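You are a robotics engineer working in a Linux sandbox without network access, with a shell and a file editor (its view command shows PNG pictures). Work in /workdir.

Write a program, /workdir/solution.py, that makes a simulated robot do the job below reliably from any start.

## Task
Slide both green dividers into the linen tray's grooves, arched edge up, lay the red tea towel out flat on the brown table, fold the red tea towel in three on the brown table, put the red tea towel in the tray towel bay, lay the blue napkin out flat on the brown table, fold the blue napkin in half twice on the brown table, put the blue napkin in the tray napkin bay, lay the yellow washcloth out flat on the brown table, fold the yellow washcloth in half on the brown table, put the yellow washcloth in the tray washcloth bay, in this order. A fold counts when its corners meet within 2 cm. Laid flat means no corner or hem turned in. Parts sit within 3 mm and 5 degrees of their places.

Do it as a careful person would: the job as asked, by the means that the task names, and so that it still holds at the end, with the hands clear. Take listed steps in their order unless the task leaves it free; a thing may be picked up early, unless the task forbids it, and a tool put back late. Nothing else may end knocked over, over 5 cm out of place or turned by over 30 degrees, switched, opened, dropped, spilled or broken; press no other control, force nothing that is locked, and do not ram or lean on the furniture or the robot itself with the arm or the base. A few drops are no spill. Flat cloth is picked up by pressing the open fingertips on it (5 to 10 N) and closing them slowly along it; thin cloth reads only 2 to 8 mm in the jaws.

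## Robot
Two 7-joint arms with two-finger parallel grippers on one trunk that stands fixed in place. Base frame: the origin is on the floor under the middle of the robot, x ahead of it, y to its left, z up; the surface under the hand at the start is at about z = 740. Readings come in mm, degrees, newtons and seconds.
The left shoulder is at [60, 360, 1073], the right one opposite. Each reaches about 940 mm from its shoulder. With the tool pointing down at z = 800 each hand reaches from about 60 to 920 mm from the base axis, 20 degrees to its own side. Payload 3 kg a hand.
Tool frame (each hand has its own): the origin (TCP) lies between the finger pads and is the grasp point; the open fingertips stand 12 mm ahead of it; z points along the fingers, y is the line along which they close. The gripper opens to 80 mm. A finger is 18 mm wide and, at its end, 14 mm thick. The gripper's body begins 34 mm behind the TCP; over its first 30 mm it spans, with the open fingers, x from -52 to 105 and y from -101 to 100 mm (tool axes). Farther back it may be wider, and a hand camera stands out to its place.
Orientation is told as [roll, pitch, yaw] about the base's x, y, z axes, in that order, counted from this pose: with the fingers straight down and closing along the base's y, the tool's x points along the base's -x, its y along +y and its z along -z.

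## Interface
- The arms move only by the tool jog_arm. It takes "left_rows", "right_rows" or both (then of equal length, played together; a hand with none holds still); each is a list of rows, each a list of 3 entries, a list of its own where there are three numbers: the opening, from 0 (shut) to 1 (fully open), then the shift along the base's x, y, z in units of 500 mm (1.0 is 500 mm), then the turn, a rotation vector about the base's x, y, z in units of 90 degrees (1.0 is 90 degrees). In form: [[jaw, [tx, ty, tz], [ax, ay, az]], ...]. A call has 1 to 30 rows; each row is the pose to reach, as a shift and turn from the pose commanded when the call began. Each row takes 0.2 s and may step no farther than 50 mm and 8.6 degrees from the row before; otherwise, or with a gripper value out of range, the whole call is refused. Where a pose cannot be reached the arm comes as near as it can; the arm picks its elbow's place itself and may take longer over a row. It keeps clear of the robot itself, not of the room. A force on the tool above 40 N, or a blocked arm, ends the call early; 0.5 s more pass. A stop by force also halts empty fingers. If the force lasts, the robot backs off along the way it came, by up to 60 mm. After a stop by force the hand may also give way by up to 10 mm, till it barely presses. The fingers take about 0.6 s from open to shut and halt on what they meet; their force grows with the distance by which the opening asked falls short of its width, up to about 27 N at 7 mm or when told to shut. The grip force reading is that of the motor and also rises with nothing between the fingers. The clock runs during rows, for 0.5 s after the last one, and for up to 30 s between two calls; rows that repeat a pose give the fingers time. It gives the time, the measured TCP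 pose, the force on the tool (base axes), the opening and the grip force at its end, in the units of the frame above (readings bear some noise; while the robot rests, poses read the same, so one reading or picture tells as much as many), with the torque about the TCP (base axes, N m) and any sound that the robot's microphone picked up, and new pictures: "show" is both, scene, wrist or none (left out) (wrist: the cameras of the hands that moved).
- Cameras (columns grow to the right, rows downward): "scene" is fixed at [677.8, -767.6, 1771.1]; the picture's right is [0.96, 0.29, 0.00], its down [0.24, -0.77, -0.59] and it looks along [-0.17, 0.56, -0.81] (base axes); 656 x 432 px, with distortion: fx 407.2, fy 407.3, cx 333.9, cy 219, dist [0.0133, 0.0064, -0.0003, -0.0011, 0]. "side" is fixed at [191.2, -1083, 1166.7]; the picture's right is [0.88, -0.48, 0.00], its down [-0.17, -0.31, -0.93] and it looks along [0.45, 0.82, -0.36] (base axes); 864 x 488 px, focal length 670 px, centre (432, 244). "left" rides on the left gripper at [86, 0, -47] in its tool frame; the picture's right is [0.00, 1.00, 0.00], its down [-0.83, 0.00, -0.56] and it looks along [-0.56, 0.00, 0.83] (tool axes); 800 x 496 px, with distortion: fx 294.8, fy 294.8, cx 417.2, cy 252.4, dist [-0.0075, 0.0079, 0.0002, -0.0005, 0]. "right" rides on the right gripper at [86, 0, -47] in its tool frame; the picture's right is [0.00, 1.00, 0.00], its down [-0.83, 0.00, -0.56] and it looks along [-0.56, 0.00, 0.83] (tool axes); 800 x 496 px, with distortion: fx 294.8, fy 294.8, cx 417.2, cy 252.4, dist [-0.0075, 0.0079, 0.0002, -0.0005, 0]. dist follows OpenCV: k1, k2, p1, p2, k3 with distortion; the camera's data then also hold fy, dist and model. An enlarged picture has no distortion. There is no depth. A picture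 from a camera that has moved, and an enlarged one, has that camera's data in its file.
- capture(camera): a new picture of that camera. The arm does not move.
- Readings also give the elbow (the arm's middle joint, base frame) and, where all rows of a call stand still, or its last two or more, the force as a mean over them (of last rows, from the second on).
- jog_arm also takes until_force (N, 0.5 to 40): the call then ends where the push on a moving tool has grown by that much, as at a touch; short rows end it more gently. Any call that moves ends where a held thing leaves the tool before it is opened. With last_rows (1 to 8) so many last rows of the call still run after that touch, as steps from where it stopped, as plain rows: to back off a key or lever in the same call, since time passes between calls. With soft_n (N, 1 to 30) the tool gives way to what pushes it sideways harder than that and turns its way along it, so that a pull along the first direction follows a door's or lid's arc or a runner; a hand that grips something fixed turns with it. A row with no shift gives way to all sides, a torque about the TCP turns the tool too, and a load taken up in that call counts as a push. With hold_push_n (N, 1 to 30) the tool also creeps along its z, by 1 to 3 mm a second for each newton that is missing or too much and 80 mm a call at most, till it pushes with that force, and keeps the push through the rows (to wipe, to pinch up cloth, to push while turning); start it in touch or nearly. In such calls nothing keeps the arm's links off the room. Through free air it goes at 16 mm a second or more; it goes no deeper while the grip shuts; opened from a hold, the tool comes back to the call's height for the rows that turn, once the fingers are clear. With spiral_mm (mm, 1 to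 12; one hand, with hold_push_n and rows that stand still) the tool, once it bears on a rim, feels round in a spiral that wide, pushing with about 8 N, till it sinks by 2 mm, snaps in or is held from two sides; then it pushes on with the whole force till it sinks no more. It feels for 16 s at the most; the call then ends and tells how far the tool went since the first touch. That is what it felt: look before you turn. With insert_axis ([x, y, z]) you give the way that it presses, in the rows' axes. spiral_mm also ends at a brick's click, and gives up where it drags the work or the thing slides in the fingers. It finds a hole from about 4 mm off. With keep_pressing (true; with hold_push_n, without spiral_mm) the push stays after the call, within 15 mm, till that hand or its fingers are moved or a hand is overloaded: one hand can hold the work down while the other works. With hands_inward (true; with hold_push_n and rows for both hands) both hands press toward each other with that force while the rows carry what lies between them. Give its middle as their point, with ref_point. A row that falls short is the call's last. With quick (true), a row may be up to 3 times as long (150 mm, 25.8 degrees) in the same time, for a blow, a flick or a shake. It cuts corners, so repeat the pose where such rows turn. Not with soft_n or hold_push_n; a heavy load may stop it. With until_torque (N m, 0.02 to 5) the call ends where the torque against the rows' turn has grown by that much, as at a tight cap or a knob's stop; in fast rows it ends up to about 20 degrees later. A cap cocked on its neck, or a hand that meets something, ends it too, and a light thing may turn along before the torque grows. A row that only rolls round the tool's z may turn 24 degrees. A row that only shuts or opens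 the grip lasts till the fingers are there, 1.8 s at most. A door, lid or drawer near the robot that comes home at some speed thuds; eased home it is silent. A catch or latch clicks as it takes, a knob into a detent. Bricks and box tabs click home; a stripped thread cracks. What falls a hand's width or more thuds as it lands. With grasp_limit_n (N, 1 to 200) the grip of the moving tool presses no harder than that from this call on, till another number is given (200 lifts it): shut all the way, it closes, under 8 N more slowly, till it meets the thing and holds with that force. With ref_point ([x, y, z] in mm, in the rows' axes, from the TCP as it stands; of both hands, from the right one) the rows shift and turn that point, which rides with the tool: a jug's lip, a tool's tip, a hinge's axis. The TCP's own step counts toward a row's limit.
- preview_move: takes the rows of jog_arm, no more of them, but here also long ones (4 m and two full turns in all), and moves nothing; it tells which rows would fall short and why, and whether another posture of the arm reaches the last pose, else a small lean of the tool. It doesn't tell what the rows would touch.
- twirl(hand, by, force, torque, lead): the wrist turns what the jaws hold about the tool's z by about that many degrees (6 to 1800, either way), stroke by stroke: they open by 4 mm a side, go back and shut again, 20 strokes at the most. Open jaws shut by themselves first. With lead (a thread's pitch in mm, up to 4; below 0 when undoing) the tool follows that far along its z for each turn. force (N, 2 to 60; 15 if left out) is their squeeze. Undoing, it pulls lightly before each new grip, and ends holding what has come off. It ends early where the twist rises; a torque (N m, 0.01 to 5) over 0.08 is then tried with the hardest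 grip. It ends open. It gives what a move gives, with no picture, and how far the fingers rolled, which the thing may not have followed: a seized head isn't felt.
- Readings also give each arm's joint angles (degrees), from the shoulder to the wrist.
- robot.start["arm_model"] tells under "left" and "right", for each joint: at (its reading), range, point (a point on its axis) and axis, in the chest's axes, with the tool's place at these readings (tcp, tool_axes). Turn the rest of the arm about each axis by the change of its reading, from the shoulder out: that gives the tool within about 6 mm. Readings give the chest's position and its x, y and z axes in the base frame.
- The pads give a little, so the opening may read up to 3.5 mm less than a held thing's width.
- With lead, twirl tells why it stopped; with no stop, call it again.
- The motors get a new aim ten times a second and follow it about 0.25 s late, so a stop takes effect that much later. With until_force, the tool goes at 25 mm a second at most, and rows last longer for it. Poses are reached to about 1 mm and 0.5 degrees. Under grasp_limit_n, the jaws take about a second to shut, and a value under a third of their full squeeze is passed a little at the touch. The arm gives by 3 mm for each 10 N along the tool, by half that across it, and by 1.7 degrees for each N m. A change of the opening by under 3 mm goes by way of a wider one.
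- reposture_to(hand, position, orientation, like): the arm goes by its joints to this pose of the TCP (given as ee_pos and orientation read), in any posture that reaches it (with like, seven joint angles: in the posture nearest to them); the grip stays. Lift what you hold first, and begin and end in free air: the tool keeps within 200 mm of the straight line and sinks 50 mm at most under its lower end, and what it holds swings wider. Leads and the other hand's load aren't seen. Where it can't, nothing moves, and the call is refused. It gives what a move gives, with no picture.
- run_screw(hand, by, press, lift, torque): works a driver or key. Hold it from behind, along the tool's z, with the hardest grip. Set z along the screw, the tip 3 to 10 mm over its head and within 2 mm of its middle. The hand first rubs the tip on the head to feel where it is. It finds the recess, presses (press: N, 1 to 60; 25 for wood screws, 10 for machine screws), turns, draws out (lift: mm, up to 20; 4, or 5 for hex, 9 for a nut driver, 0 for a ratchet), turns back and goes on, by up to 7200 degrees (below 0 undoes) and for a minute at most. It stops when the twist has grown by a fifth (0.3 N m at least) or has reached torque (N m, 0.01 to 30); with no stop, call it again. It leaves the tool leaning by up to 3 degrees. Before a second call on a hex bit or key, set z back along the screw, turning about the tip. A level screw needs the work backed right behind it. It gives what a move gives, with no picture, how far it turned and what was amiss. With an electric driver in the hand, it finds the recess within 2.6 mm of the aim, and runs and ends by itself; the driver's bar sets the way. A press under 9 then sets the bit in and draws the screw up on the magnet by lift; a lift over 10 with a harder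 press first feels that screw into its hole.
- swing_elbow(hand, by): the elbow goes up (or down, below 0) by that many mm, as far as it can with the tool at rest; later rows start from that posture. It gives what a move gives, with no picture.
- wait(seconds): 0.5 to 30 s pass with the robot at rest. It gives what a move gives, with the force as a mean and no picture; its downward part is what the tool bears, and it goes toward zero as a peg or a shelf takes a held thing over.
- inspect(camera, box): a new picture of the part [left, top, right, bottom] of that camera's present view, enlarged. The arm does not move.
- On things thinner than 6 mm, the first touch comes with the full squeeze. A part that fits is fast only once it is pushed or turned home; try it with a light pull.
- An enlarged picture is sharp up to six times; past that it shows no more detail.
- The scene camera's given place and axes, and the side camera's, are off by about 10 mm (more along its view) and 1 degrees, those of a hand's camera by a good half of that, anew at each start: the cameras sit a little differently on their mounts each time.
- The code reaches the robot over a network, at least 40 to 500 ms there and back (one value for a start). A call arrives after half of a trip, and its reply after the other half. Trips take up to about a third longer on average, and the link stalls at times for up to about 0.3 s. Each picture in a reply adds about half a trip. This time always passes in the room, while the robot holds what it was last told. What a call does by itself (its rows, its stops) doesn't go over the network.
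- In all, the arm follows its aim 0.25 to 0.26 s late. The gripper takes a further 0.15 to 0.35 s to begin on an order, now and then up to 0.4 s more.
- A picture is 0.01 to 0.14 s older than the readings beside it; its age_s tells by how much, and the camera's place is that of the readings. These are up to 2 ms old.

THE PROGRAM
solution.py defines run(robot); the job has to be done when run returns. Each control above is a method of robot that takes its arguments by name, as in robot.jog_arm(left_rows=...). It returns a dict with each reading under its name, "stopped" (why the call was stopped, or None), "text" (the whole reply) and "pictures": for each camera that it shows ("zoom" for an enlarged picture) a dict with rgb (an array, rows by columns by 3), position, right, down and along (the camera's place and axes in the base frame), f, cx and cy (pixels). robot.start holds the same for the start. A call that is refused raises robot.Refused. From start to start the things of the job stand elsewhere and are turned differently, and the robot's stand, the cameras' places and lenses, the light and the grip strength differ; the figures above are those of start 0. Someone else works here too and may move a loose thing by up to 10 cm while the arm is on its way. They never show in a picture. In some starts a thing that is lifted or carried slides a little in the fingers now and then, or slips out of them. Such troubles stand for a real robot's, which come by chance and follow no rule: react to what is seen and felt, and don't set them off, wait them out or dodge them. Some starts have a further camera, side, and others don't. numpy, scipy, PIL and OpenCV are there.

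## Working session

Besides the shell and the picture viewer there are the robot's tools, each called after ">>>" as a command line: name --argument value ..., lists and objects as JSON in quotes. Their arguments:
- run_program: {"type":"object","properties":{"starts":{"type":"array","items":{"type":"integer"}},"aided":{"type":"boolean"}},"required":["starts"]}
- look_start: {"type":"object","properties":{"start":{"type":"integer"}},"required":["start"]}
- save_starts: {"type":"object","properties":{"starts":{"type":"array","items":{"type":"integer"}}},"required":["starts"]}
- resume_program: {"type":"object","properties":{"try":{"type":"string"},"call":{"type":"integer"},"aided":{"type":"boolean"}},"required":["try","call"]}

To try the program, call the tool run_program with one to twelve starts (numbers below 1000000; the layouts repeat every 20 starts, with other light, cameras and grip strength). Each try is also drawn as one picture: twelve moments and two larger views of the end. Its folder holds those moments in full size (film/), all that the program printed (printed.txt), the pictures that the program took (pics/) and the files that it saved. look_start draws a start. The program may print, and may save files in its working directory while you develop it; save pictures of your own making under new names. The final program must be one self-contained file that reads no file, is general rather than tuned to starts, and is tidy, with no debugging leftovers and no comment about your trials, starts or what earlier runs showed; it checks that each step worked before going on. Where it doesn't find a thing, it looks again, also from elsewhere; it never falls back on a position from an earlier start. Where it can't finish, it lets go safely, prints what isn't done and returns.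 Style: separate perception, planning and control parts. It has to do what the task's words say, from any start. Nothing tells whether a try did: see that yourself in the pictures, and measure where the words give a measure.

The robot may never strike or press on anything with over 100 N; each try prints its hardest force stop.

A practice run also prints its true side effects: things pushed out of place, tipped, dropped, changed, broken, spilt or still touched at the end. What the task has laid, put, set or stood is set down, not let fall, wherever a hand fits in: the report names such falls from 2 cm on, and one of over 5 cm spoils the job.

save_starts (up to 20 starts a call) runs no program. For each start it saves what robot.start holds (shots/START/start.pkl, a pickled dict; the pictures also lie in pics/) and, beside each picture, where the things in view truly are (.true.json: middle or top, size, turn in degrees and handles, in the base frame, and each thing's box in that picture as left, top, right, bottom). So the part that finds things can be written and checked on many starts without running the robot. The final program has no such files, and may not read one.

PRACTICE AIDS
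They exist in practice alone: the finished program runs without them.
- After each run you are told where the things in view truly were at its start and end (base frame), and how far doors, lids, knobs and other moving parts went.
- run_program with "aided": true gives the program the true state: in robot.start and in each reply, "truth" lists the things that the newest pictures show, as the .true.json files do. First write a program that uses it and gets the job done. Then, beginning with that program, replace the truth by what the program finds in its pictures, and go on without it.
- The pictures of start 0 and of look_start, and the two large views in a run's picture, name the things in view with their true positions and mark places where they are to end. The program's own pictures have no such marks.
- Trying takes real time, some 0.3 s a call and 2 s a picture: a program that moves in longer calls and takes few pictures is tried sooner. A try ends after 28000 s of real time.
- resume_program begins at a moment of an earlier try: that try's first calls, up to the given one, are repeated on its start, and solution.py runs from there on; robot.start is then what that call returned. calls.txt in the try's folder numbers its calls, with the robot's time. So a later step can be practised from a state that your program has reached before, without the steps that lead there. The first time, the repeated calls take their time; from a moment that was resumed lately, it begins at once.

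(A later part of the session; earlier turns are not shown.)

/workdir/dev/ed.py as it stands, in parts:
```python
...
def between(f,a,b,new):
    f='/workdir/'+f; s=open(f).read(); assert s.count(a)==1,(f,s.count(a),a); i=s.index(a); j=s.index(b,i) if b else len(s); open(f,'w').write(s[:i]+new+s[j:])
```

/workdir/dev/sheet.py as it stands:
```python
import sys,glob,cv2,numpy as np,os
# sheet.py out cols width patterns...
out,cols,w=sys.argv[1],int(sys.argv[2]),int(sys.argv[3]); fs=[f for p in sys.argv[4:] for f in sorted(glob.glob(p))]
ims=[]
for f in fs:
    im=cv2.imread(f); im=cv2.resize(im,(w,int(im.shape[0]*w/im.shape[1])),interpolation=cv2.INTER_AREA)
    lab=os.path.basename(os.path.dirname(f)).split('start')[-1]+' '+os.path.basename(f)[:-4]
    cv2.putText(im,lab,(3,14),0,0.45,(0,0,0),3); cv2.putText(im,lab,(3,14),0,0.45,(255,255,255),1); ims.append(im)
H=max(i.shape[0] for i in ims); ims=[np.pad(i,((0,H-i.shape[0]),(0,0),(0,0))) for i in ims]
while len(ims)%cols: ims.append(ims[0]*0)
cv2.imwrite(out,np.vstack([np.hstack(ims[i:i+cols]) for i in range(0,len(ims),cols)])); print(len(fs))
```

View /workdir/v/a.png

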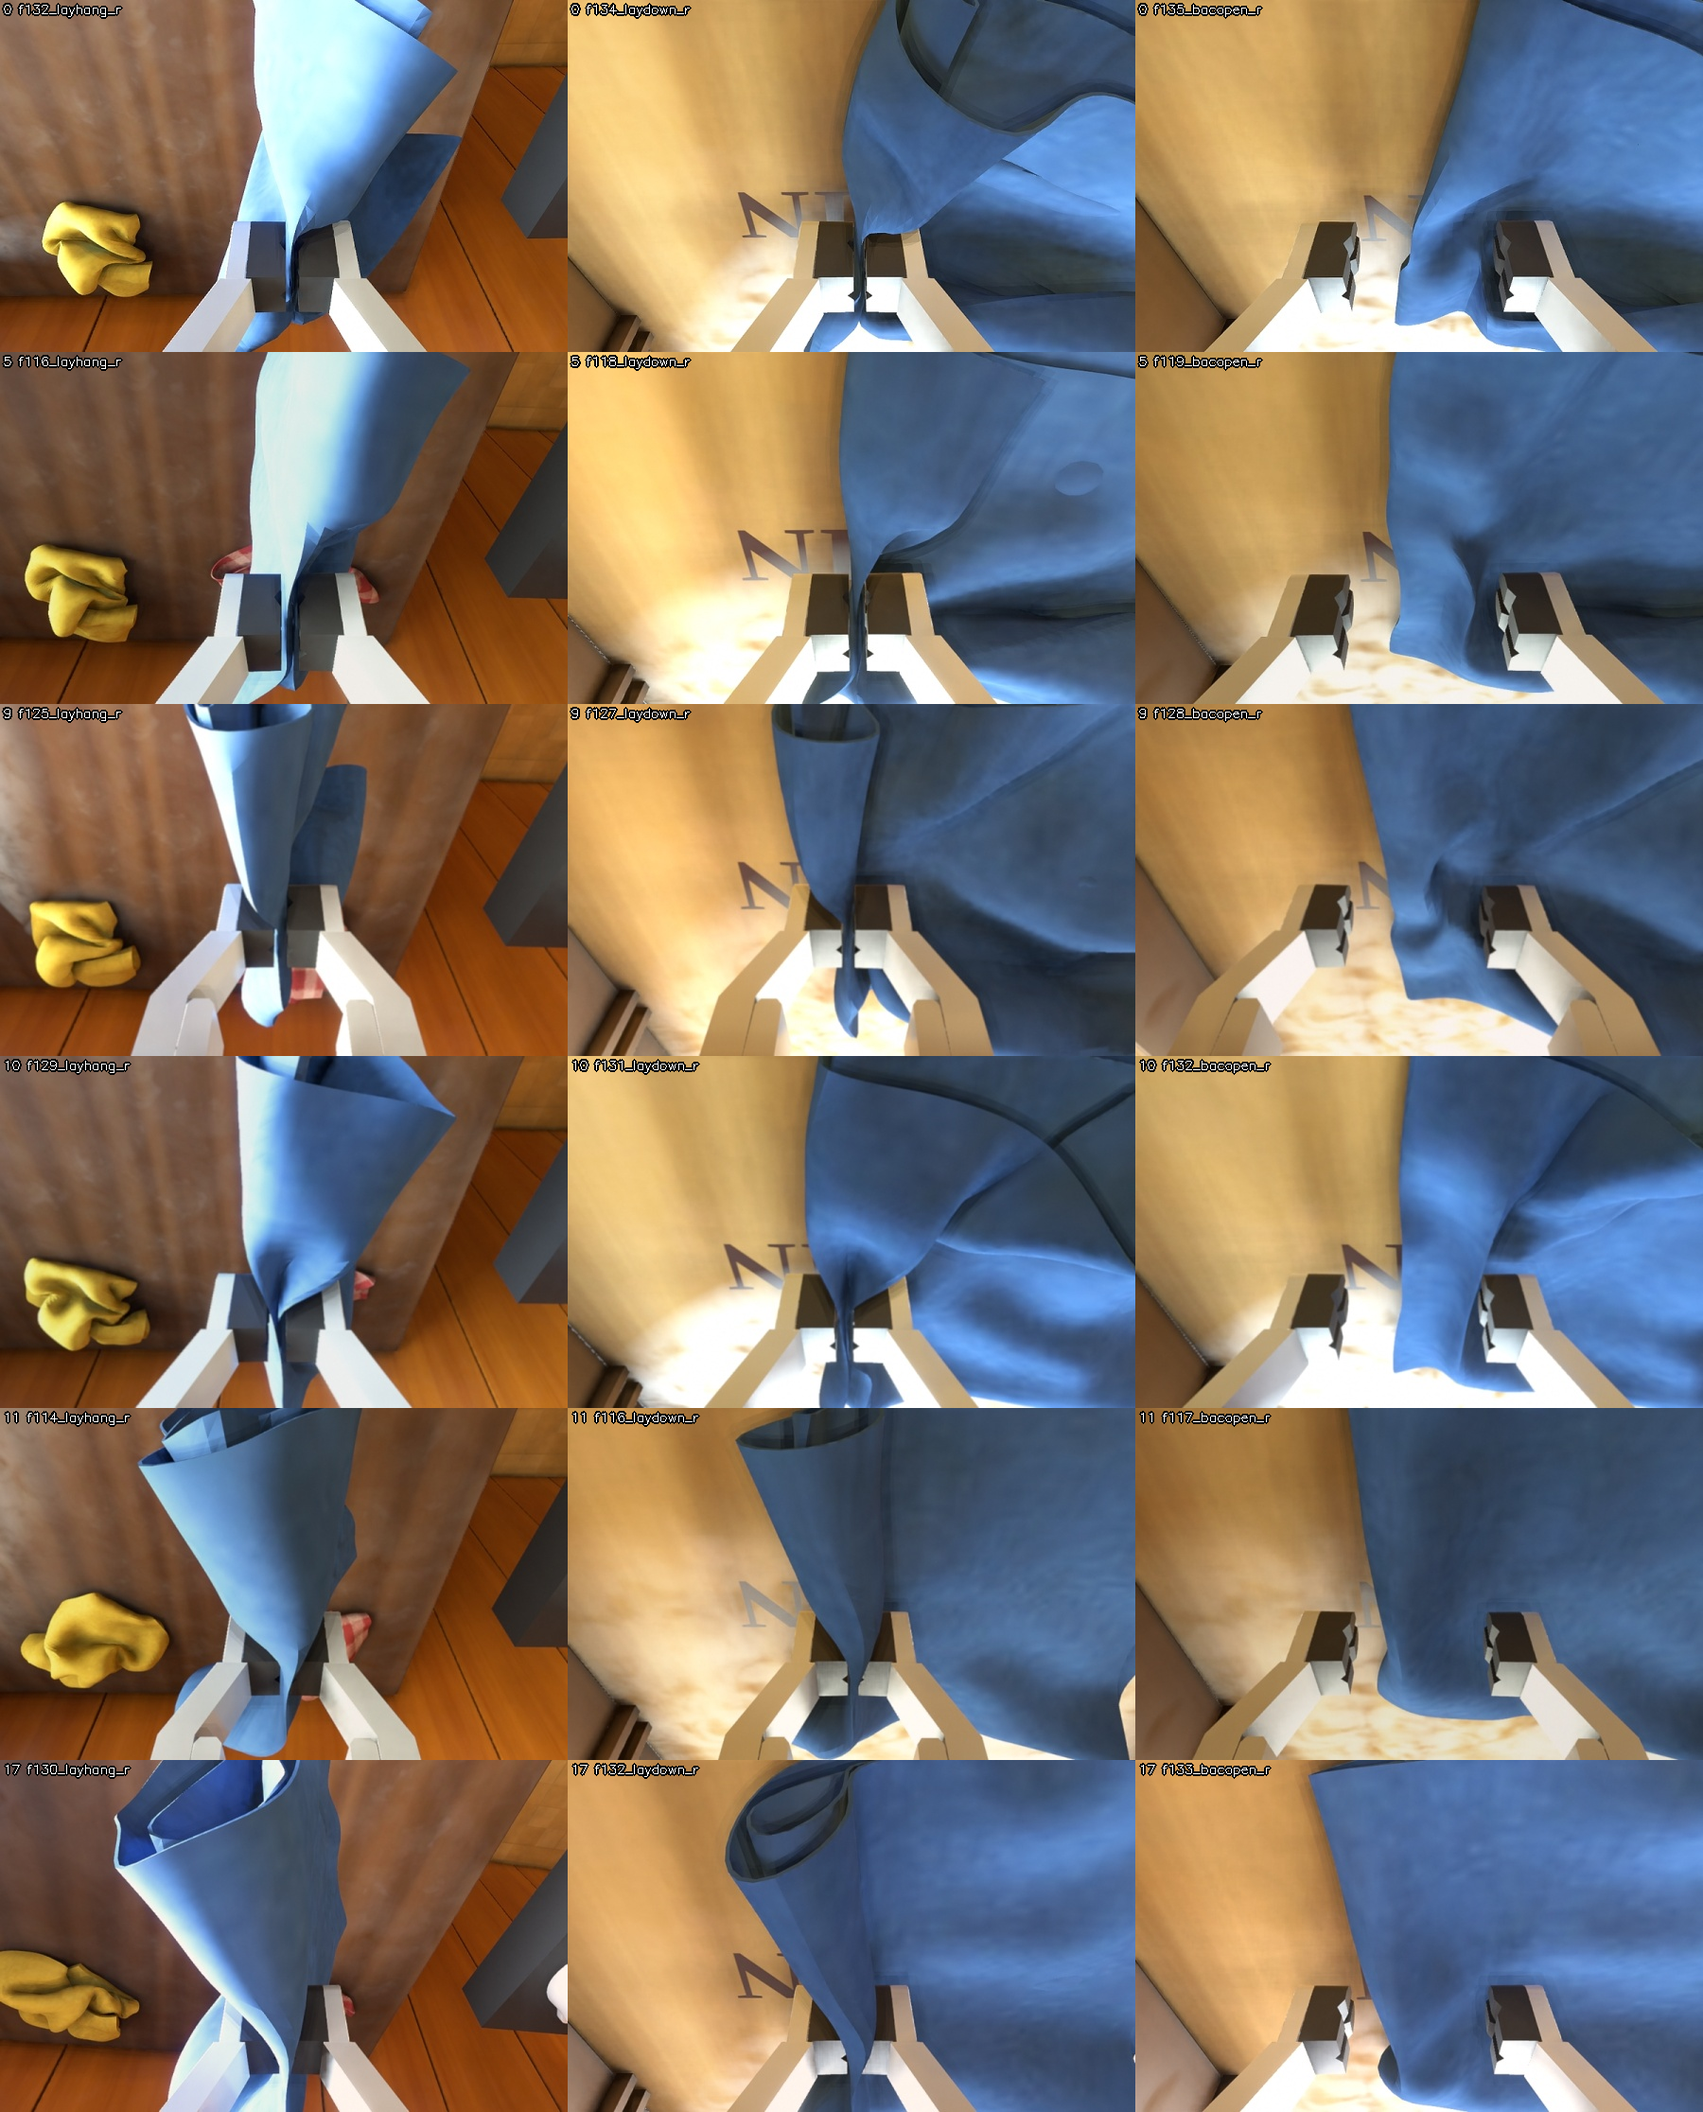

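```bash
cd /workdir; python3 dev/ev.py 029 6 7 15 | cut -c1-300; python3 dev/sheet.py v/a.png 8 240 $(ls runs/029_start6/o*b.jpg | tail -8) $(ls runs/029_start7/o*b.jpg | tail -8) $(ls runs/029_start15/o*b.jpg | tail -8); cat src/g_arms.py src/h_scene.py; sed -n 1,80p src/e_plan.py
```

```text
6: r20 sh b40 T y41 sh b36 S b50 S b89 ref S b93 S b98 SX[0.0,2.4] b94 S <shed: the blue napkin would not lie flat> t=363.8
7: r20 sh b39 T y41 sh b30 TX[0.0] b31 T b45 SX[0.0,1.7] b44 S b43 T b30 T b72 S <shed: the blue napkin would not lie flat> t=350.8
15: r20 shX[0.1] r20 shX[0.0] r22 sh b38 T y41 sh b44 S b56 S ![81] b30 T b39 S <shed: the blue napkin would not lie flat> t=347.0
20

# ======================================================================================
# Control: the arms
# ======================================================================================

Step = namedtuple("Step", "at axes opening", defaults=(None, None, None))
FLYING_Z = NOMINAL_TABLE + 140


def between(a, b, share):
    change = Rotation.from_matrix(b.axes @ a.axes.T).as_rotvec()
    return Pose(a.at + share * (b.at - a.at),
                Rotation.from_rotvec(share * change).as_matrix() @ a.axes)


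def raised(pose, by):
    return Pose(pose.at + by * UP, pose.axes)


class Arms:
    """Moves the hands through poses in the base frame and takes their pictures."""

    def __init__(self, robot):
        self.robot, self.reading = robot, robot.start
        self.aim = {hand: self.pose(hand) for hand in HANDS}
        self.opening = {hand: FULL_OPENING for hand in HANDS}
        self.mount = {hand: np.zeros(6) for hand in HANDS}

    def pose(self, hand):
        roll, pitch, yaw = self.reading[hand + "_orientation"]
        return Pose(vec(*self.reading[hand + "_ee_pos"]), tool(yaw, pitch, roll))

    def width(self, hand):
        return self.reading[hand + "_gripper_width"]

    def force(self, hand):
        return vec(*self.reading[hand + "_contact_force"])

    @staticmethod
    def blend(hand, start, goal, share):
        """The pose part of the way, turning through the wrist's range and not past its stop."""
        spin = twist(hand, goal) - twist(hand, start)
        spin += easy_yaw(hand, goal.at) - easy_yaw(hand, start.at)
        pose = between(start, Pose(goal.at, turn(UP, -spin) @ goal.axes), share)
        return within_reach(hand, Pose(pose.at, turn(UP, share * spin) @ pose.axes))

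    def rows(self, paths, step):
        """For each hand, a pose and an opening per row; the hands pass their steps together."""
        rows = {hand: [(self.aim[hand], self.opening[hand])] for hand in paths}
        for steps in zip(*paths.values()):
            legs, count = {}, 1
            for hand, (at, axes, opening) in zip(paths, (Step(*s) for s in steps)):
                start, before = rows[hand][-1]
                goal = Pose(start.at if at is None else at, start.axes if axes is None else axes)
                way = [self.blend(hand, start, goal, share) for share in np.linspace(0, 1, 21)]
                for a, b in zip(way, way[1:]):
                    count = max(count, math.ceil(20 * size(b.at - a.at) / step),
                                math.ceil(20 * angle_of(b.axes @ a.axes.T) / 8.3))
                legs[hand] = (start, goal, before if opening is None else opening)
            for hand, (start, goal, opening) in legs.items():
                for k in range(1, count + 1):
                    pose, last = self.blend(hand, start, goal, k / count), rows[hand][-1][0]
                    parts = math.ceil(size(pose.at - last.at) / 49.5)
                    rows[hand].append((pose if parts < 2 else between(last, pose, 1 / parts), opening))
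        return {hand: hand_rows[1:] for hand, hand_rows in rows.items()}

    def orders(self, rows):
        """The rows as the robot takes them: shifts and turns from the present aim."""
        return {hand + "_rows": [
            [opening / FULL_OPENING, ((pose.at - self.aim[hand].at) / 500).tolist(),
             (Rotation.from_matrix(pose.axes @ self.aim[hand].axes.T).as_rotvec(True) / 90).tolist()]
            for pose, opening in hand_rows] for hand, hand_rows in rows.items()}

    def can_move(self, paths):
        """Asks the robot whether it would get through these steps."""
        rows = {hand: r[::-math.ceil(len(r) / 30)][::-1] for hand, r in self.rows(paths, 48).items()}
        try:
            return "fall short" not in self.robot.preview_move(**self.orders(rows))["text"]
        except self.robot.Refused:
            return True

    def move(self, paths, step=48, hold=0, **options):
        """Runs each hand's list of steps; False if the robot ended the move early."""
        rows = {hand: r + r[-1:] * hold for hand, r in self.rows(paths, step).items()}
        for first in range(0, max(map(len, rows.values())), 30):
            part = {hand: r[first:first + 30] for hand, r in rows.items()}
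            orders = self.orders(part)
            for hand in rows:
                self.aim[hand], self.opening[hand] = part[hand][-1]
            self.reading = self.robot.jog_arm(**orders, **options)
            yielding = "hold_push_n" in options or "soft_n" in options
            astray = any(size(self.pose(hand).at - self.aim[hand].at) > 9 for hand in rows)
            failed = bool(self.reading["stopped"]) or astray and not yielding
            if failed:
                break
        for hand in rows:
            # Rows count from the commanded pose, which the robot does not tell: estimate it.
            self.aim[hand] = between(self.aim[hand], self.pose(hand), 1 if failed or yielding else 0.6)
        return not failed

    def fly(self, hand, pose):
        """Takes a hand through free air by its joints, so that its elbow stays up and off the wall."""
        pose, start = within_reach(hand, pose), self.robot.start
        if size(self.aim[hand].at - pose.at) < 8 and angle_of(self.aim[hand].axes @ pose.axes.T) < 3:
            return True
        if self.aim[hand].at[2] < FLYING_Z - 20:
            self.rise([hand], FLYING_Z - self.aim[hand].at[2])
        posture = upright_posture(start["arm_model"][hand], vec(*start["chest position"]), hand, pose)
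        angles = Rotation.from_matrix(pose.axes @ tool().T).as_euler("xyz", degrees=True)
        try:
            self.reading = self.robot.reposture_to(hand=hand, position=pose.at.tolist(),
                                                   orientation=angles.tolist(), like=posture.tolist())
        except self.robot.Refused:
            return False
        self.aim[hand] = self.pose(hand)
        return size(self.aim[hand].at - pose.at) < 10

    def go(self, hand, pose=None, opening=None, **options):
        return self.move({hand: [Step(*(pose or (None, None)), opening)]}, **options)

    def rise(self, hands, by, **options):
        return self.move({hand: [raised(self.aim[hand], by)] for hand in hands}, **options)

    def settle(self, hand, pose, within=0.8):
        """Repeats an order till the hand stands where it is wanted."""
        for _ in range(4):
            now = self.pose(hand)
            if size(now.at - pose.at) < within and angle_of(now.axes @ pose.axes.T) < 0.4 * within:
                break
            self.go(hand, pose, hold=1)

    def push_down(self, hand, force, rows, **options):
        """Lets the hand sink till it bears on something with this force."""
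        return self.go(hand, hold=rows, hold_push_n=force, insert_axis=[0, 0, -1], **options)

    def picture(self, hand, box=None):
        reply = (self.robot.inspect(camera=hand, box=box) if box
                 else self.robot.capture(camera=hand))
        return next(iter(reply["pictures"].values()))

    def view(self, hand, zoom=None):
        """The hand camera's present view; with zoom, the half width of a box about its middle."""
        box = None
        if zoom:
            camera = self.robot.start["pictures"][hand]
            x, y, half = camera["cx"], camera["cy"], zoom * camera["f"]
            bottom = min(y + 0.62 * half, y + 0.37 * camera["f"])
            box = [int(x - half), max(int(bottom - 1.24 * half), 0), int(x + half), int(bottom)]
        return View(self.picture(hand, box), self.mount[hand])

    def view_from(self, hand, pose, zoom=None):
        self.fly(hand, pose)
        self.go(hand, pose, FULL_OPENING, hold=1)
        return self.view(hand, zoom)


# ======================================================================================
# Control: looking round
# ======================================================================================

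HOME = {"left": Pose(vec(380, 430, 1080), tool()), "right": Pose(vec(380, -430, 1080), tool())}
SURVEY_AT = {"left": vec(540, 250, NOMINAL_TABLE), "right": vec(600, -400, NOMINAL_TABLE)}
SURVEY_VIEWS = ((330, -45, 30), (330, -35, 0), (330, 35, 0), (330, 45, 30), (450, 0, 25))


class Scene:
    """What has been measured of the table and the tray."""

    def __init__(self, arms):
        self.arms = arms
        self.table_z = self.near_x = self.wall_y = self.tray = self.rest_at = self.rest_y = None
        self.first_views = {}

    def survey(self):
        """Calibrates both hand cameras on their halves of the table, and measures the table."""
        pictures = {hand: [] for hand in HANDS}
        for shift in (0, -60):
            for height, yaw, pitch in SURVEY_VIEWS:
                self.arms.move({hand: [viewpoint(SURVEY_AT[hand] + (shift, 0, 0), height, sign * yaw, pitch)]
                                for hand, sign in zip(HANDS, (-1, 1))}, hold=2, show="wrist")
                for hand in HANDS:
                    pictures[hand].append(self.arms.reading["pictures"].get(hand)
                                          or self.arms.picture(hand))
            results = {hand: calibrate(pictures[hand], SURVEY_AT[hand]) for hand in HANDS}
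            if all(mount is not None for mount, _ in results.values()):
                break
        else:
            raise Unfinished("the hand cameras found too little to calibrate on")
        for hand in HANDS:
            self.arms.mount[hand] = results[hand][0]
            self.first_views[hand] = View(pictures[hand][-1], results[hand][0])
        view = self.first_views["left"]
        self.table_z = table_height(results["left"][1])
        self.near_x = table_edge(view, self.table_z, 0, (180, 420), (-100, 500))
        self.wall_y = table_edge(view, self.table_z, 1, (500, 780), (self.near_x + 20, self.near_x + 400))
        self.find_tray(self.first_views["right"])

    def find_tray(self, view=None):
        """Searches the right half of the table for the tray, from several places if need be."""
        rim_z = self.table_z + TRAY_RIM
        for shift in ((0, 0), (0, -120), (-100, 0), (0, 140)):
            if view is None:
                pose = overhead("right", SURVEY_AT["right"] + (*shift, 0), 450, 0, 25)
                view = self.arms.view_from("right", pose)
            tray = fit_tray(view, rim_z, search_tray(view, rim_z))
            if tray and self.tray:
                self.tray = Tray(tray.middle, tray.angle + 180 * (tray.along @ self.tray.along < 0))
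            elif tray:
                self.tray = orient_tray(view, self.table_z + TRAY_FLOOR, tray)
            if tray:
                return
            view = None
        raise Unfinished("the tray was not found")

    def view_tray(self, spot_of, height, zoom):
        """A view from above a spot of the tray, on which the tray's pose is measured anew."""
        rim_z = self.table_z + TRAY_RIM
        for _ in range(3):
            facing = 180 + (self.tray.angle + 90) % 180 - 90
            pose = overhead("right", lifted(spot_of(self.tray), rim_z), height, facing)
            view = self.arms.view_from("right", pose, zoom)
            tray = fit_tray(view, rim_z, self.tray)
            if tray:
                self.tray = tray
                return view
            self.find_tray()
        raise Unfinished("the tray could not be measured")


# ======================================================================================
# Planning: reach, viewpoints and divider grasps
# ======================================================================================

def wrist_from_shoulder(hand, pose):
    """How far the wrist lies from the shoulder, along the tool and across it."""
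    span = pose.at - WRIST_BACK * pose.axes[:, 2] - SHOULDER[hand]
    along = span @ pose.axes[:, 2]
    return vec(along, math.sqrt(max(span @ span - along ** 2, 0)) - WRIST_ASIDE)


def stretch(hand, pose):
    return size(wrist_from_shoulder(hand, pose))


def wrist_bend(hand, pose):
    """The reading of the sixth joint with the tool at this pose; it stops near zero."""
    reach = stretch(hand, pose)
    corner = np.clip((FOREARM ** 2 + reach ** 2 - UPPER_ARM ** 2) / (2 * FOREARM * reach), -1, 1)
    return heading(wrist_from_shoulder(hand, pose)) - math.degrees(math.acos(corner)) - 12.1


def cramped(hand, pose):
    return stretch(hand, pose) < ARM_FOLDED or wrist_bend(hand, pose) < 7


def reach_margin(hand, pose):
    return ARM_LENGTH - stretch(hand, pose)


def within_reach(hand, pose):
    """The pose, moved in or out at its height if the arm cannot stretch or fold that far."""
    outward = unit(lifted(pose.at - WRIST_BACK * pose.axes[:, 2] - SHOULDER[hand], 0))
    for _ in range(8):
        now = stretch(hand, pose)
        if ARM_FOLDED - 6 <= now <= ARM_LENGTH - 4:
            break
        pose = Pose(pose.at + outward * (np.clip(now, ARM_FOLDED - 6, ARM_LENGTH - 4) - now), pose.axes)
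    return pose


def easy_yaw(hand, at):
    """The yaw at which the last joint stands in the middle of its range."""
    return heading(at[:2] - SHOULDER[hand][:2]) + (-45 if hand == "left" else 45)


def twist(hand, pose):
    """How far the tool is turned from its easy yaw; the wrist allows about 160 either way."""
    forward = -pose.axes[:2, 0] - left_of(pose.axes[:2, 1])
    return (heading(forward) - easy_yaw(hand, pose.at) + 180) % 360 - 180


def feasible(hand, pose):
    return not cramped(hand, pose) and reach_margin(hand, pose) > 6 and abs(twist(hand, pose)) < 157


def upright_posture(model, chest, hand, pose):
    """The joint angles that give this tool pose with the elbow straight up."""
    def miss(free):
        at, axes = vec(*model["tcp"]), np.transpose(model["tool_axes"])
        changes = np.insert(free, 2, 0) - model["at"]
        for point, axis, change in reversed(list(zip(model["point"], model["axis"], changes))):
            rotation = turn(axis, change)
            at, axes = point + rotation @ (at - point), rotation @ axes
        return np.r_[chest + at - pose.at, 200 * Rotation.from_matrix(axes @ pose.axes.T).as_rotvec()]

    bearing = heading(pose.at - SHOULDER[hand]) * model["axis"][0][2]
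    guess = vec(bearing, 0, 110, 0, 70, -45 + twist(hand, pose) * model["axis"][6][2])
    return np.insert(least_squares(miss, guess).x, 2, 0)


def flipped(pose):
    """The same grasp with the two fingers changing places."""
    return Pose(pose.at, pose.axes * (-1, -1, 1))


def viewpoint(target, height, yaw, pitch):
    """The tool pose whose camera looks at a target from this height above it."""
    axes = tool(yaw, pitch)
```

View /workdir/v/a.png

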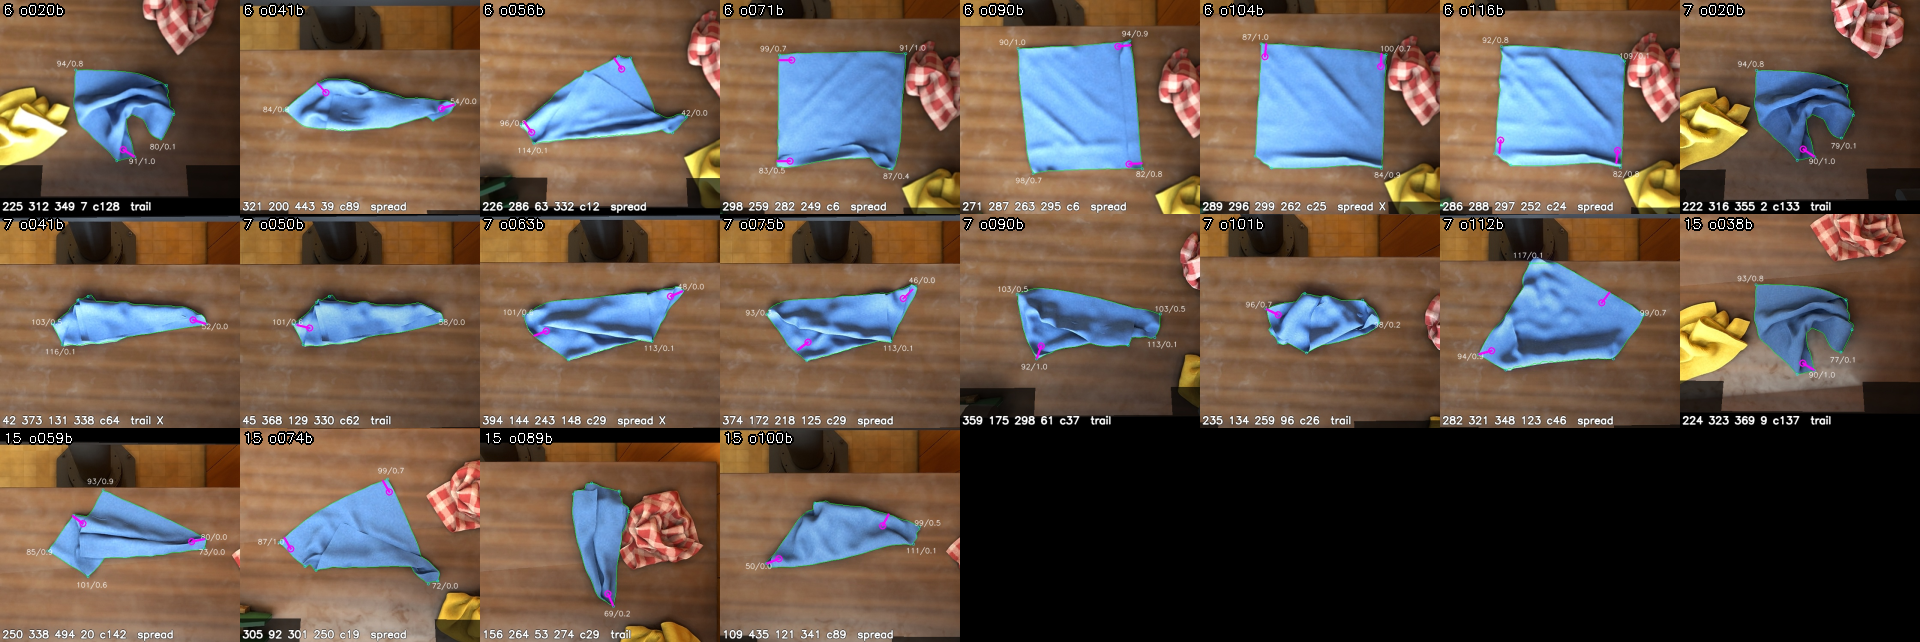

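```bash
cd /workdir; F=""; for s in 0 5 17 9 10 11 19; do d=runs/029_start$s; F="$F $(ls $d/f*_r.jpg | head -6)"; done; python3 dev/sheet.py v/a.png 6 320 $F; grep -n "" runs/029_start15/log.txt | sed -n '/ 78 /,/ 84 /p' | cut -c1-330 | head -20
```

```text
42
```

View /workdir/v/a.png

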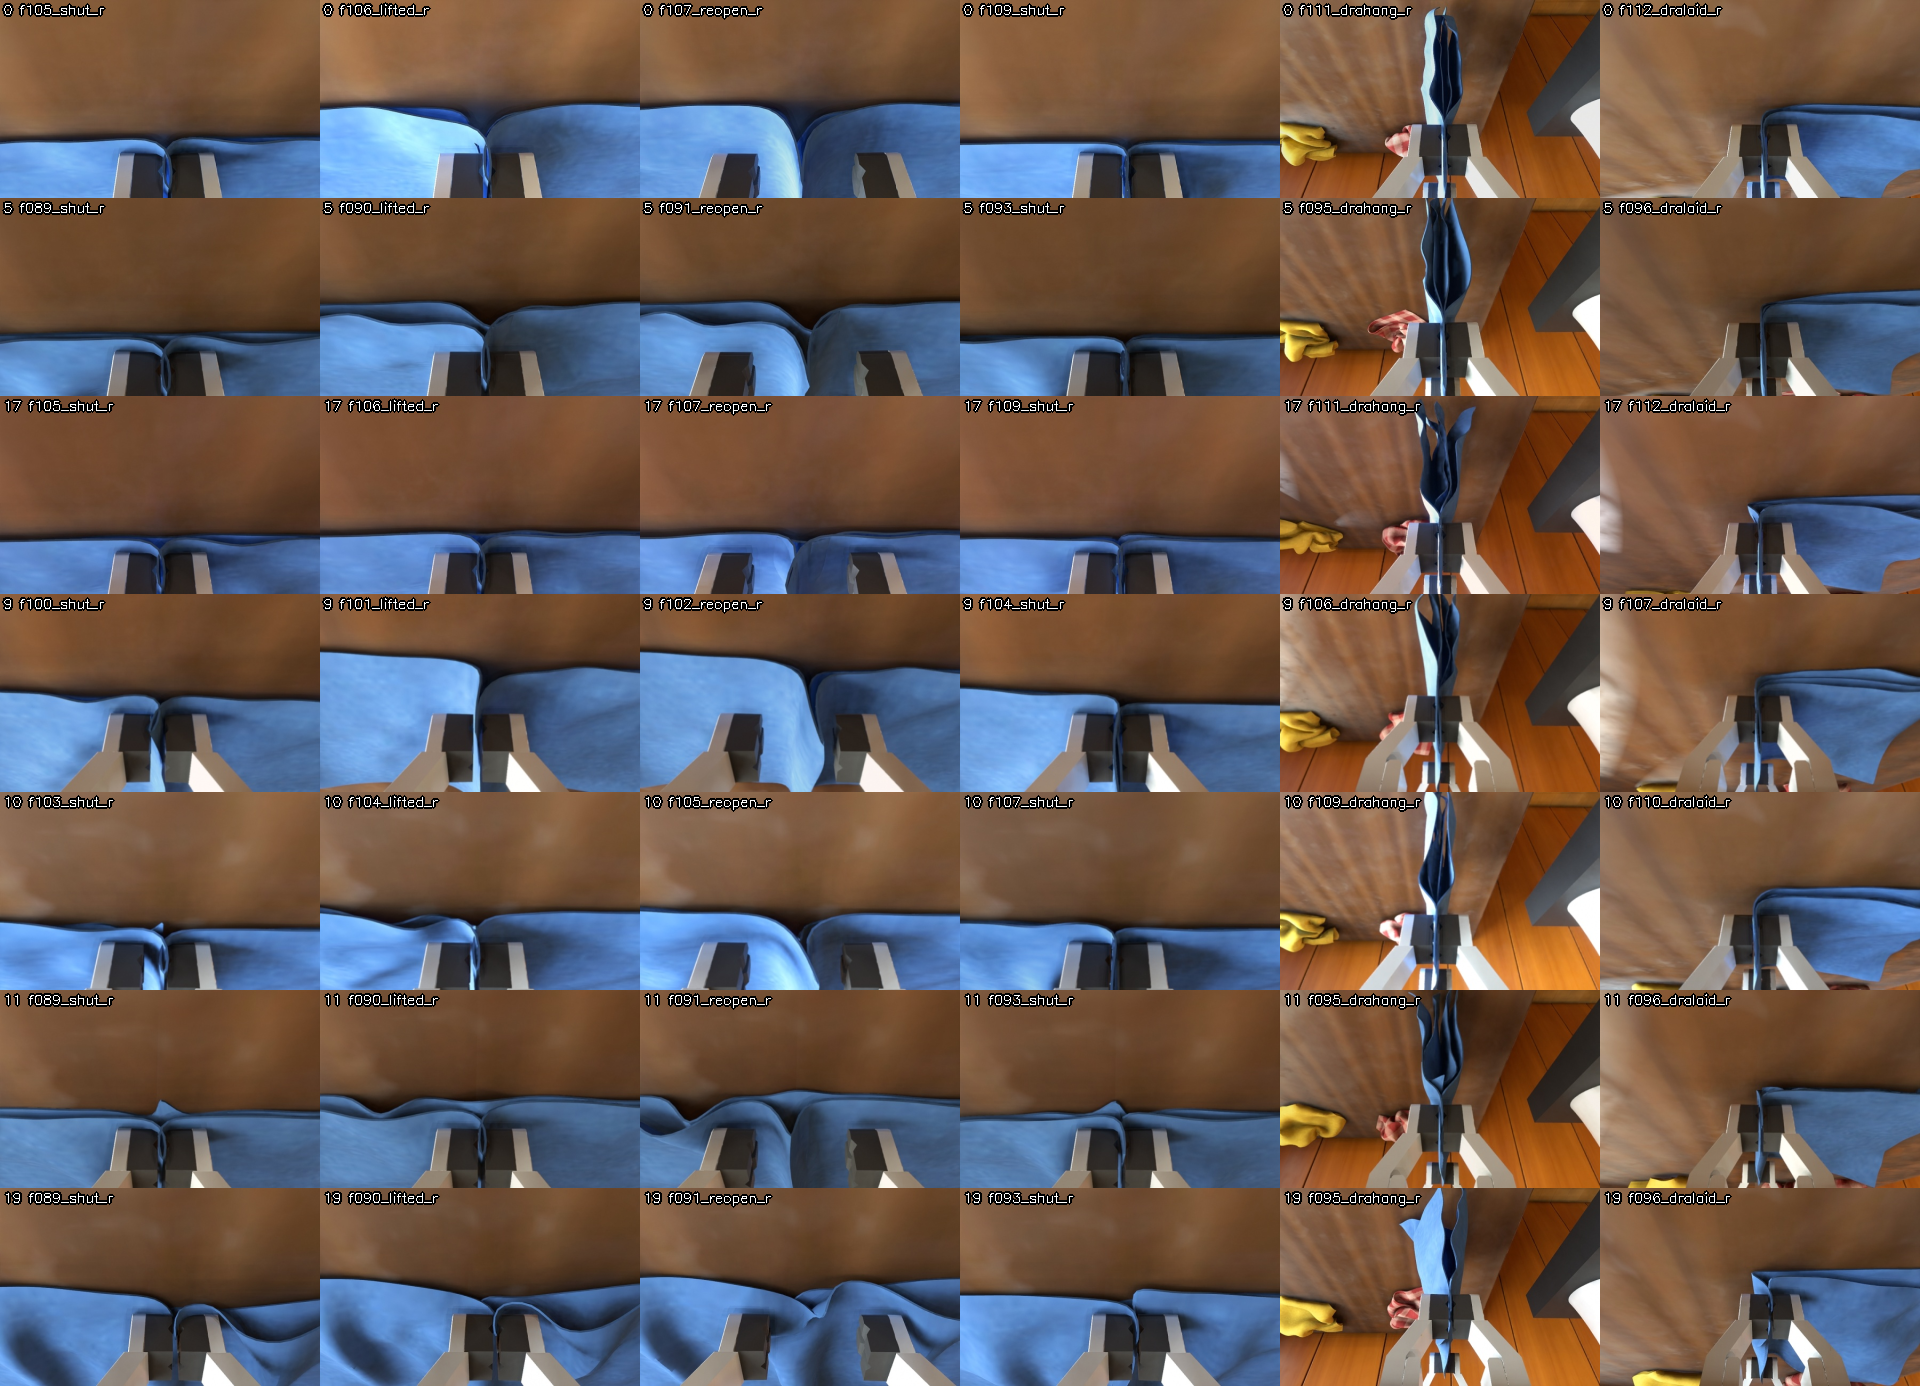

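```bash
cd /workdir; cp -r src dev/src_029; cat dev/ed.py; cat > /tmp/e1.py <<'EOF'
from ed import *
between('src/a_base.py','# How the fingers shut on cloth','CLOTHS = (TOWEL','''# How the fingers shut on cloth: how far in from its border or a line the inner one starts, their
# opening, the inner one's share of the travel, the push on the table, how much lower the outer one
# stands and the opening at which they stop.
Nip = namedtuple("Nip", "bite opening drift press step shut", defaults=(0, 0))
HEM_NIP, LINE_NIP = Nip(30, 40, 0, 7), Nip(20, 40, 0.5, 7)
RIDGE_NIP, FOOT_NIP = Nip(18, 36, 0.5, 7, 0, 2.2), Nip(12, 24, 0.5, 2.5)
SPINE_NIP, STACK_NIP = Nip(46, 54, 0, 9, 2.5), Nip(46, 50, 0.5, 9)

# The cloths, in the order of their bays. For a fold the cloth is pinched along the line at a share
# of its extent from the side that lies farthest along a way, and laid down along that way; it is
# then so many layers thick and so long along x and y. A ridge of two layers is first drawn up so
# far and pinched anew. A cloth is stowed by the side that lies farthest along its handle, and is
# drawn into its bay along its lead.
Fold = namedtuple("Fold", "way share nip layers extent draw", defaults=(0,))
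Cloth = namedtuple("Cloth", "name colour length width thick folds handle nip lead")
TOWEL = Cloth("red tea towel", "red", 420.0, 252.0, 1.3,
              (Fold((1, 0), 0.672, LINE_NIP, 3, (140, 252)),), (1, 0), SPINE_NIP, (-1, 0))
NAPKIN = Cloth("blue napkin", "blue", 290.0, 290.0, 0.9,
               (Fold((0, 1), 0.503, LINE_NIP, 2, (290, 145)), Fold((1, 0), 0.506, RIDGE_NIP, 4, (145, 145), 26)),
               (1, 0), SPINE_NIP, (0, -1))
WASHCLOTH = Cloth("yellow washcloth", "yellow", 260.0, 260.0, 3.1,
                  (Fold((1, 0), 0.5, LINE_NIP, 2, (134, 262)),), (0, 1), STACK_NIP, (0, 1))
''')
EOF
cat dev/dry.py; cat /tmp/d7.py; cat dev/dbg2.py
```

```text
def sub(f,a,b):
    f='/workdir/'+f; s=open(f).read(); assert s.count(a)==1,(f,s.count(a),a); open(f,'w').write(s.replace(a,b))
def between(f,a,b,new):
    f='/workdir/'+f; s=open(f).read(); assert s.count(a)==1,(f,s.count(a),a); i=s.index(a); j=s.index(b,i) if b else len(s); open(f,'w').write(s[:i]+new+s[j:])
# dry run of the cloth moves against a perfect fake robot, on a saved outline
import sys,pickle,glob,numpy as np
src=open('/workdir/solution.py').read(); exec(src)
os.chdir('/tmp')
class Fake:
    Refused=Exception
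    def __init__(s):
        s.start=pickle.load(open('/workdir/shots/0/start.pkl','rb')); s.r=dict(s.start); s.P={h:Pose(vec(*s.start[h+'_ee_pos']),tool()) for h in HANDS}; s.worst=[]
    def inspect(s,**kw): return {'pictures':{'zoom':s.start['pictures']['left']}}
    def capture(s,**kw): return s.inspect()
    def preview_move(s,**kw): return {'text':'ok'}
    def reposture_to(s,hand,position,orientation,like):
        r,p,y=orientation; s.P[hand]=Pose(vec(*position),tool(y,p,r)); s.r[hand+'_ee_pos']=position; s.r[hand+'_orientation']=orientation; s.r['t']+=2.5; s.r['stopped']=None
        return dict(s.r)
    def jog_arm(s,**kw):
        n=0
        for h in HANDS:
            rows=kw.get(h+'_rows')
            if not rows: continue
            b=s.P[h]; prev=b; n=len(rows); assert n<=30
            for j,t,a in rows:
                p=Pose(b.at+500*vec(*t),Rotation.from_rotvec(vec(*a)*90,degrees=True).as_matrix()@b.axes)
                assert 0<=j<=1 and size(p.at-prev.at)<=50 and angle_of(p.axes@prev.axes.T)<=8.6,(j,size(p.at-prev.at),angle_of(p.axes@prev.axes.T)); prev=p
                if reach_margin(h,p)<3 or abs(twist(h,p))>158 or wrist_bend(h,p)<3: s.worst.append((sys._getframe(3).f_code.co_name,sys._getframe(4).f_code.co_name,h,p.at.round(),round(reach_margin(h,p)),round(twist(h,p)),round(wrist_bend(h,p))))
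            s.P[h]=p; s.r[h+'_ee_pos']=p.at.tolist(); s.r[h+'_orientation']=Rotation.from_matrix(p.axes@np.diag([-1.,1,-1])).as_euler('xyz',degrees=True).tolist(); s.r[h+'_gripper_width']=max(80*j,3)
        s.r['t']+=0.2*n+0.8; s.r['stopped']=None
        return dict(s.r)

def rect(x0,x1,y0,y1):
    p=Plan.__new__(Plan); p.origin=vec(100,-300); p.cell=1.; st=np.arange(860.); p.xy=p.origin+np.stack(np.meshgrid(st,st,indexing='ij'),-1); p.seen=np.ones((860,860),bool); p.rgb=np.zeros((860,860,3),np.uint8)
    return Outline(p,(p.xy[...,0]>x0)&(p.xy[...,0]<x1)&(p.xy[...,1]>y0)&(p.xy[...,1]<y1))
C={c.colour:c for c in CLOTHS}
def loadp(f):
    png,origin,seen,colour,nx,wy=pickle.load(open(f,'rb'))
    p=Plan.__new__(Plan); p.origin=origin; p.cell=1.; st=np.arange(860.); p.xy=p.origin+np.stack(np.meshgrid(st,st,indexing='ij'),-1)
    p.seen=np.unpackbits(seen)[:860*860].reshape(860,860)>0; p.rgb=cv2.imdecode(png,1)
    x,y=np.moveaxis(p.xy,-1,0); area=(x>nx+3)&(x<nx+690)&(y<wy-4)&(y>-310)
    return p,area,C[colour]
def loado(f):
    p,area,c=loadp(f); m=cloth_mask(p,c.colour,area); return (None if m is None else Outline(p,m)),c
def fake(ry=-30):
    fk=Fake(); sp=Spy(fk); SPY[:]=[sp]; arms=Arms(sp); sc=Scene(arms); sc.table_z,sc.near_x,sc.wall_y,sc.rest_y,sc.tray=740,300,628,ry,Tray((625,-480),0)
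    sc.rest_at=vec(700,-142); sc.first_views['left']=View(fk.start['pictures']['left']); return fk,Linen(arms,sc)
exec(open('/workdir/dev/dry.py').read())
O={k:(c,dict(c.__dict__)) for k,c in (('L',Linen),('H',ClothHands))}
for key in map(int,sys.argv[1:]):
    for c,d in O.values():
        for n,f in d.items():
            if callable(f): setattr(c,n,f)
    fk,L=fake(); bare_scene=quick_scene=lambda r:(L.arms,L.scene); state={}
    fk.r.update(left_ft_torque=[0,0,0],right_ft_torque=[0,0,0])
    def lk(s,c):
        tag=LAST.get('tag') or ('B' if not state.get((c,'first')) else None); state[c,'first']=1
        if tag and len(tag)==2 and tag[0] in 'rb': tag={'r':'F3','b':'F4'}[tag[0]]
        if sys._getframe(1).f_code.co_name=='top_look': tag='F4'
        R={('red',None):(355,775,10,262),('red','F3'):(342,482,10,262),('blue',None):(352,642,10,300),('blue','F2'):(410,700,116,266),('blue','F4'):(460,605,128,274),('yellow',None):(352,612,10,270),('yellow','F2'):(342,476,-130,130)}
        o=rect(*R.get((c.colour,tag),(400,600,50,300))); _looked(o,s,c); return o
    def lb(s,c):
        s.clear_for(['right']); n=state[c]=state.get(c,0)+1
        if n in(1,): return None
        b=s.scene.tray.bay(CLOTHS.index(c)); e=vec(*c.folds[-1].extent)/2
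        o=rect(500-e[0],500+e[0],-e[1],e[1]); p=o.plan; p.origin=p.origin+b-(500,0); p.xy=p.xy+b-(500,0); return Outline(p,o.mask)
    SAVE=False; ClothHands.look=lk; ClothHands.look_in_bay=lb; Linen.make_room=lambda s,c:None; LIMIT=5000; ClothHands.outline_in=lambda *a:None
    fk.start['pictures']['zoom']=fk.start['pictures']['left']
    EXP(SPY[0],key); print(key,round(fk.r['t']),len(fk.worst),*fk.worst[:14],sep='\n  ')
# ---- cloth dev hooks
def snap(arms,hands,tag):
    for h in hands:
        p=SPY[0].r.inspect(camera=h,box=[267,230,567,416])['pictures']['zoom']
        cv2.imwrite(f'f{SPY[0].n:03d}_{tag}_{h[0]}.jpg',cv2.resize(p['rgb'][:,:,::-1],(400,248),interpolation=cv2.INTER_AREA))
def far_snap(at,tag,half=230):
    "zoom of the fixed cameras round a place; refreshes the truth"
    for cam in ('scene','side'):
        c=SPY[0].start['pictures'].get(cam)
        if not c: continue
        d=at-vec(*c['position']); z=d@c['along']; u=c['cx']+c['f']*(d@c['right'])/z; v=c['cy']+c['f']*(d@c['down'])/z; r=c['f']*half/z
        H,W=c['rgb'].shape[:2]; u=np.clip(u,r*1.2,W-r*1.2); v=np.clip(v,r,H-r)
        p=SPY[0].inspect(camera=cam,box=[int(u-r*1.2),int(v-r),int(u+r*1.2),int(v+r)])['pictures']['zoom']
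        cv2.imwrite(f's{SPY[0].n:03d}_{tag}_{cam}.jpg',cv2.resize(p['rgb'][:,:,::-1],(480,400),interpolation=cv2.INTER_AREA))
LAST={}
def _looked(o,s,cloth):
    f=Frame(o); sides=[round(x) for x in f.sides]
    log('   LOOK',cloth.colour,'area %.3f'%(o.area/cloth.length/cloth.width),'sides',sides,'cut',f.cut.round(),'bulge',round(f.bulge),'at',o.centre)
    LAST.update(o=o,name=f'o{SPY[0].n:03d}{cloth.colour[0]}.jpg',text=' '.join(map(str,sides))+' c%d '%f.cut.max()+LAST.pop('tag',''))
    draw(o,LAST['name'],text=LAST['text'])
    if SAVE: pickle.dump((cv2.imencode('.png',o.plan.rgb)[1],o.plan.origin,np.packbits(o.plan.seen),cloth.colour,s.scene.near_x,s.scene.wall_y),open(f'p{SPY[0].n:03d}.pkl','wb'))
SAVE=True
wrap(ClothHands,'look',_looked)
_hold=ClothHands.holding
def _holding(s,cloth,hands):
    LAST['w']=[s.arms.width(h) for h in hands]; LAST.get('athold',lambda *a:0)(hands); return _hold(s,cloth,hands)
ClothHands.holding=_holding
def _pinched(r,s,cloth,grips,*a,**k):
    who=sys._getframe(2).f_code.co_name; P=[g.pinch for g in grips.values()]
    log('   PINCH',who,bool(r),LAST.pop('w',None))
    if 'o' in LAST: draw(LAST['o'],LAST['name'],marks=[p.at for p in P],lines=[(p.at,p.at-30*p.inward) for p in P],text=LAST['text']+' '+who[:6]+('' if r else ' X'))
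wrap(ClothHands,'pinch',_pinched)
def quick_scene(robot):
    arms=Arms(robot); scene=Scene(arms); scene.survey()
    arms.go("left", HOME["left"]); DividerFitter(arms, scene).fit_both()
    log('scene',scene.table_z,scene.near_x,scene.wall_y,scene.rest_y)
    return arms,scene
def truth(cloth,tag=''):
    t=SPY[0].T.get(cloth.name); log('   TRUTH',tag,cloth.colour,{k:v for k,v in (t or {}).items() if k not in('name','box')})
```

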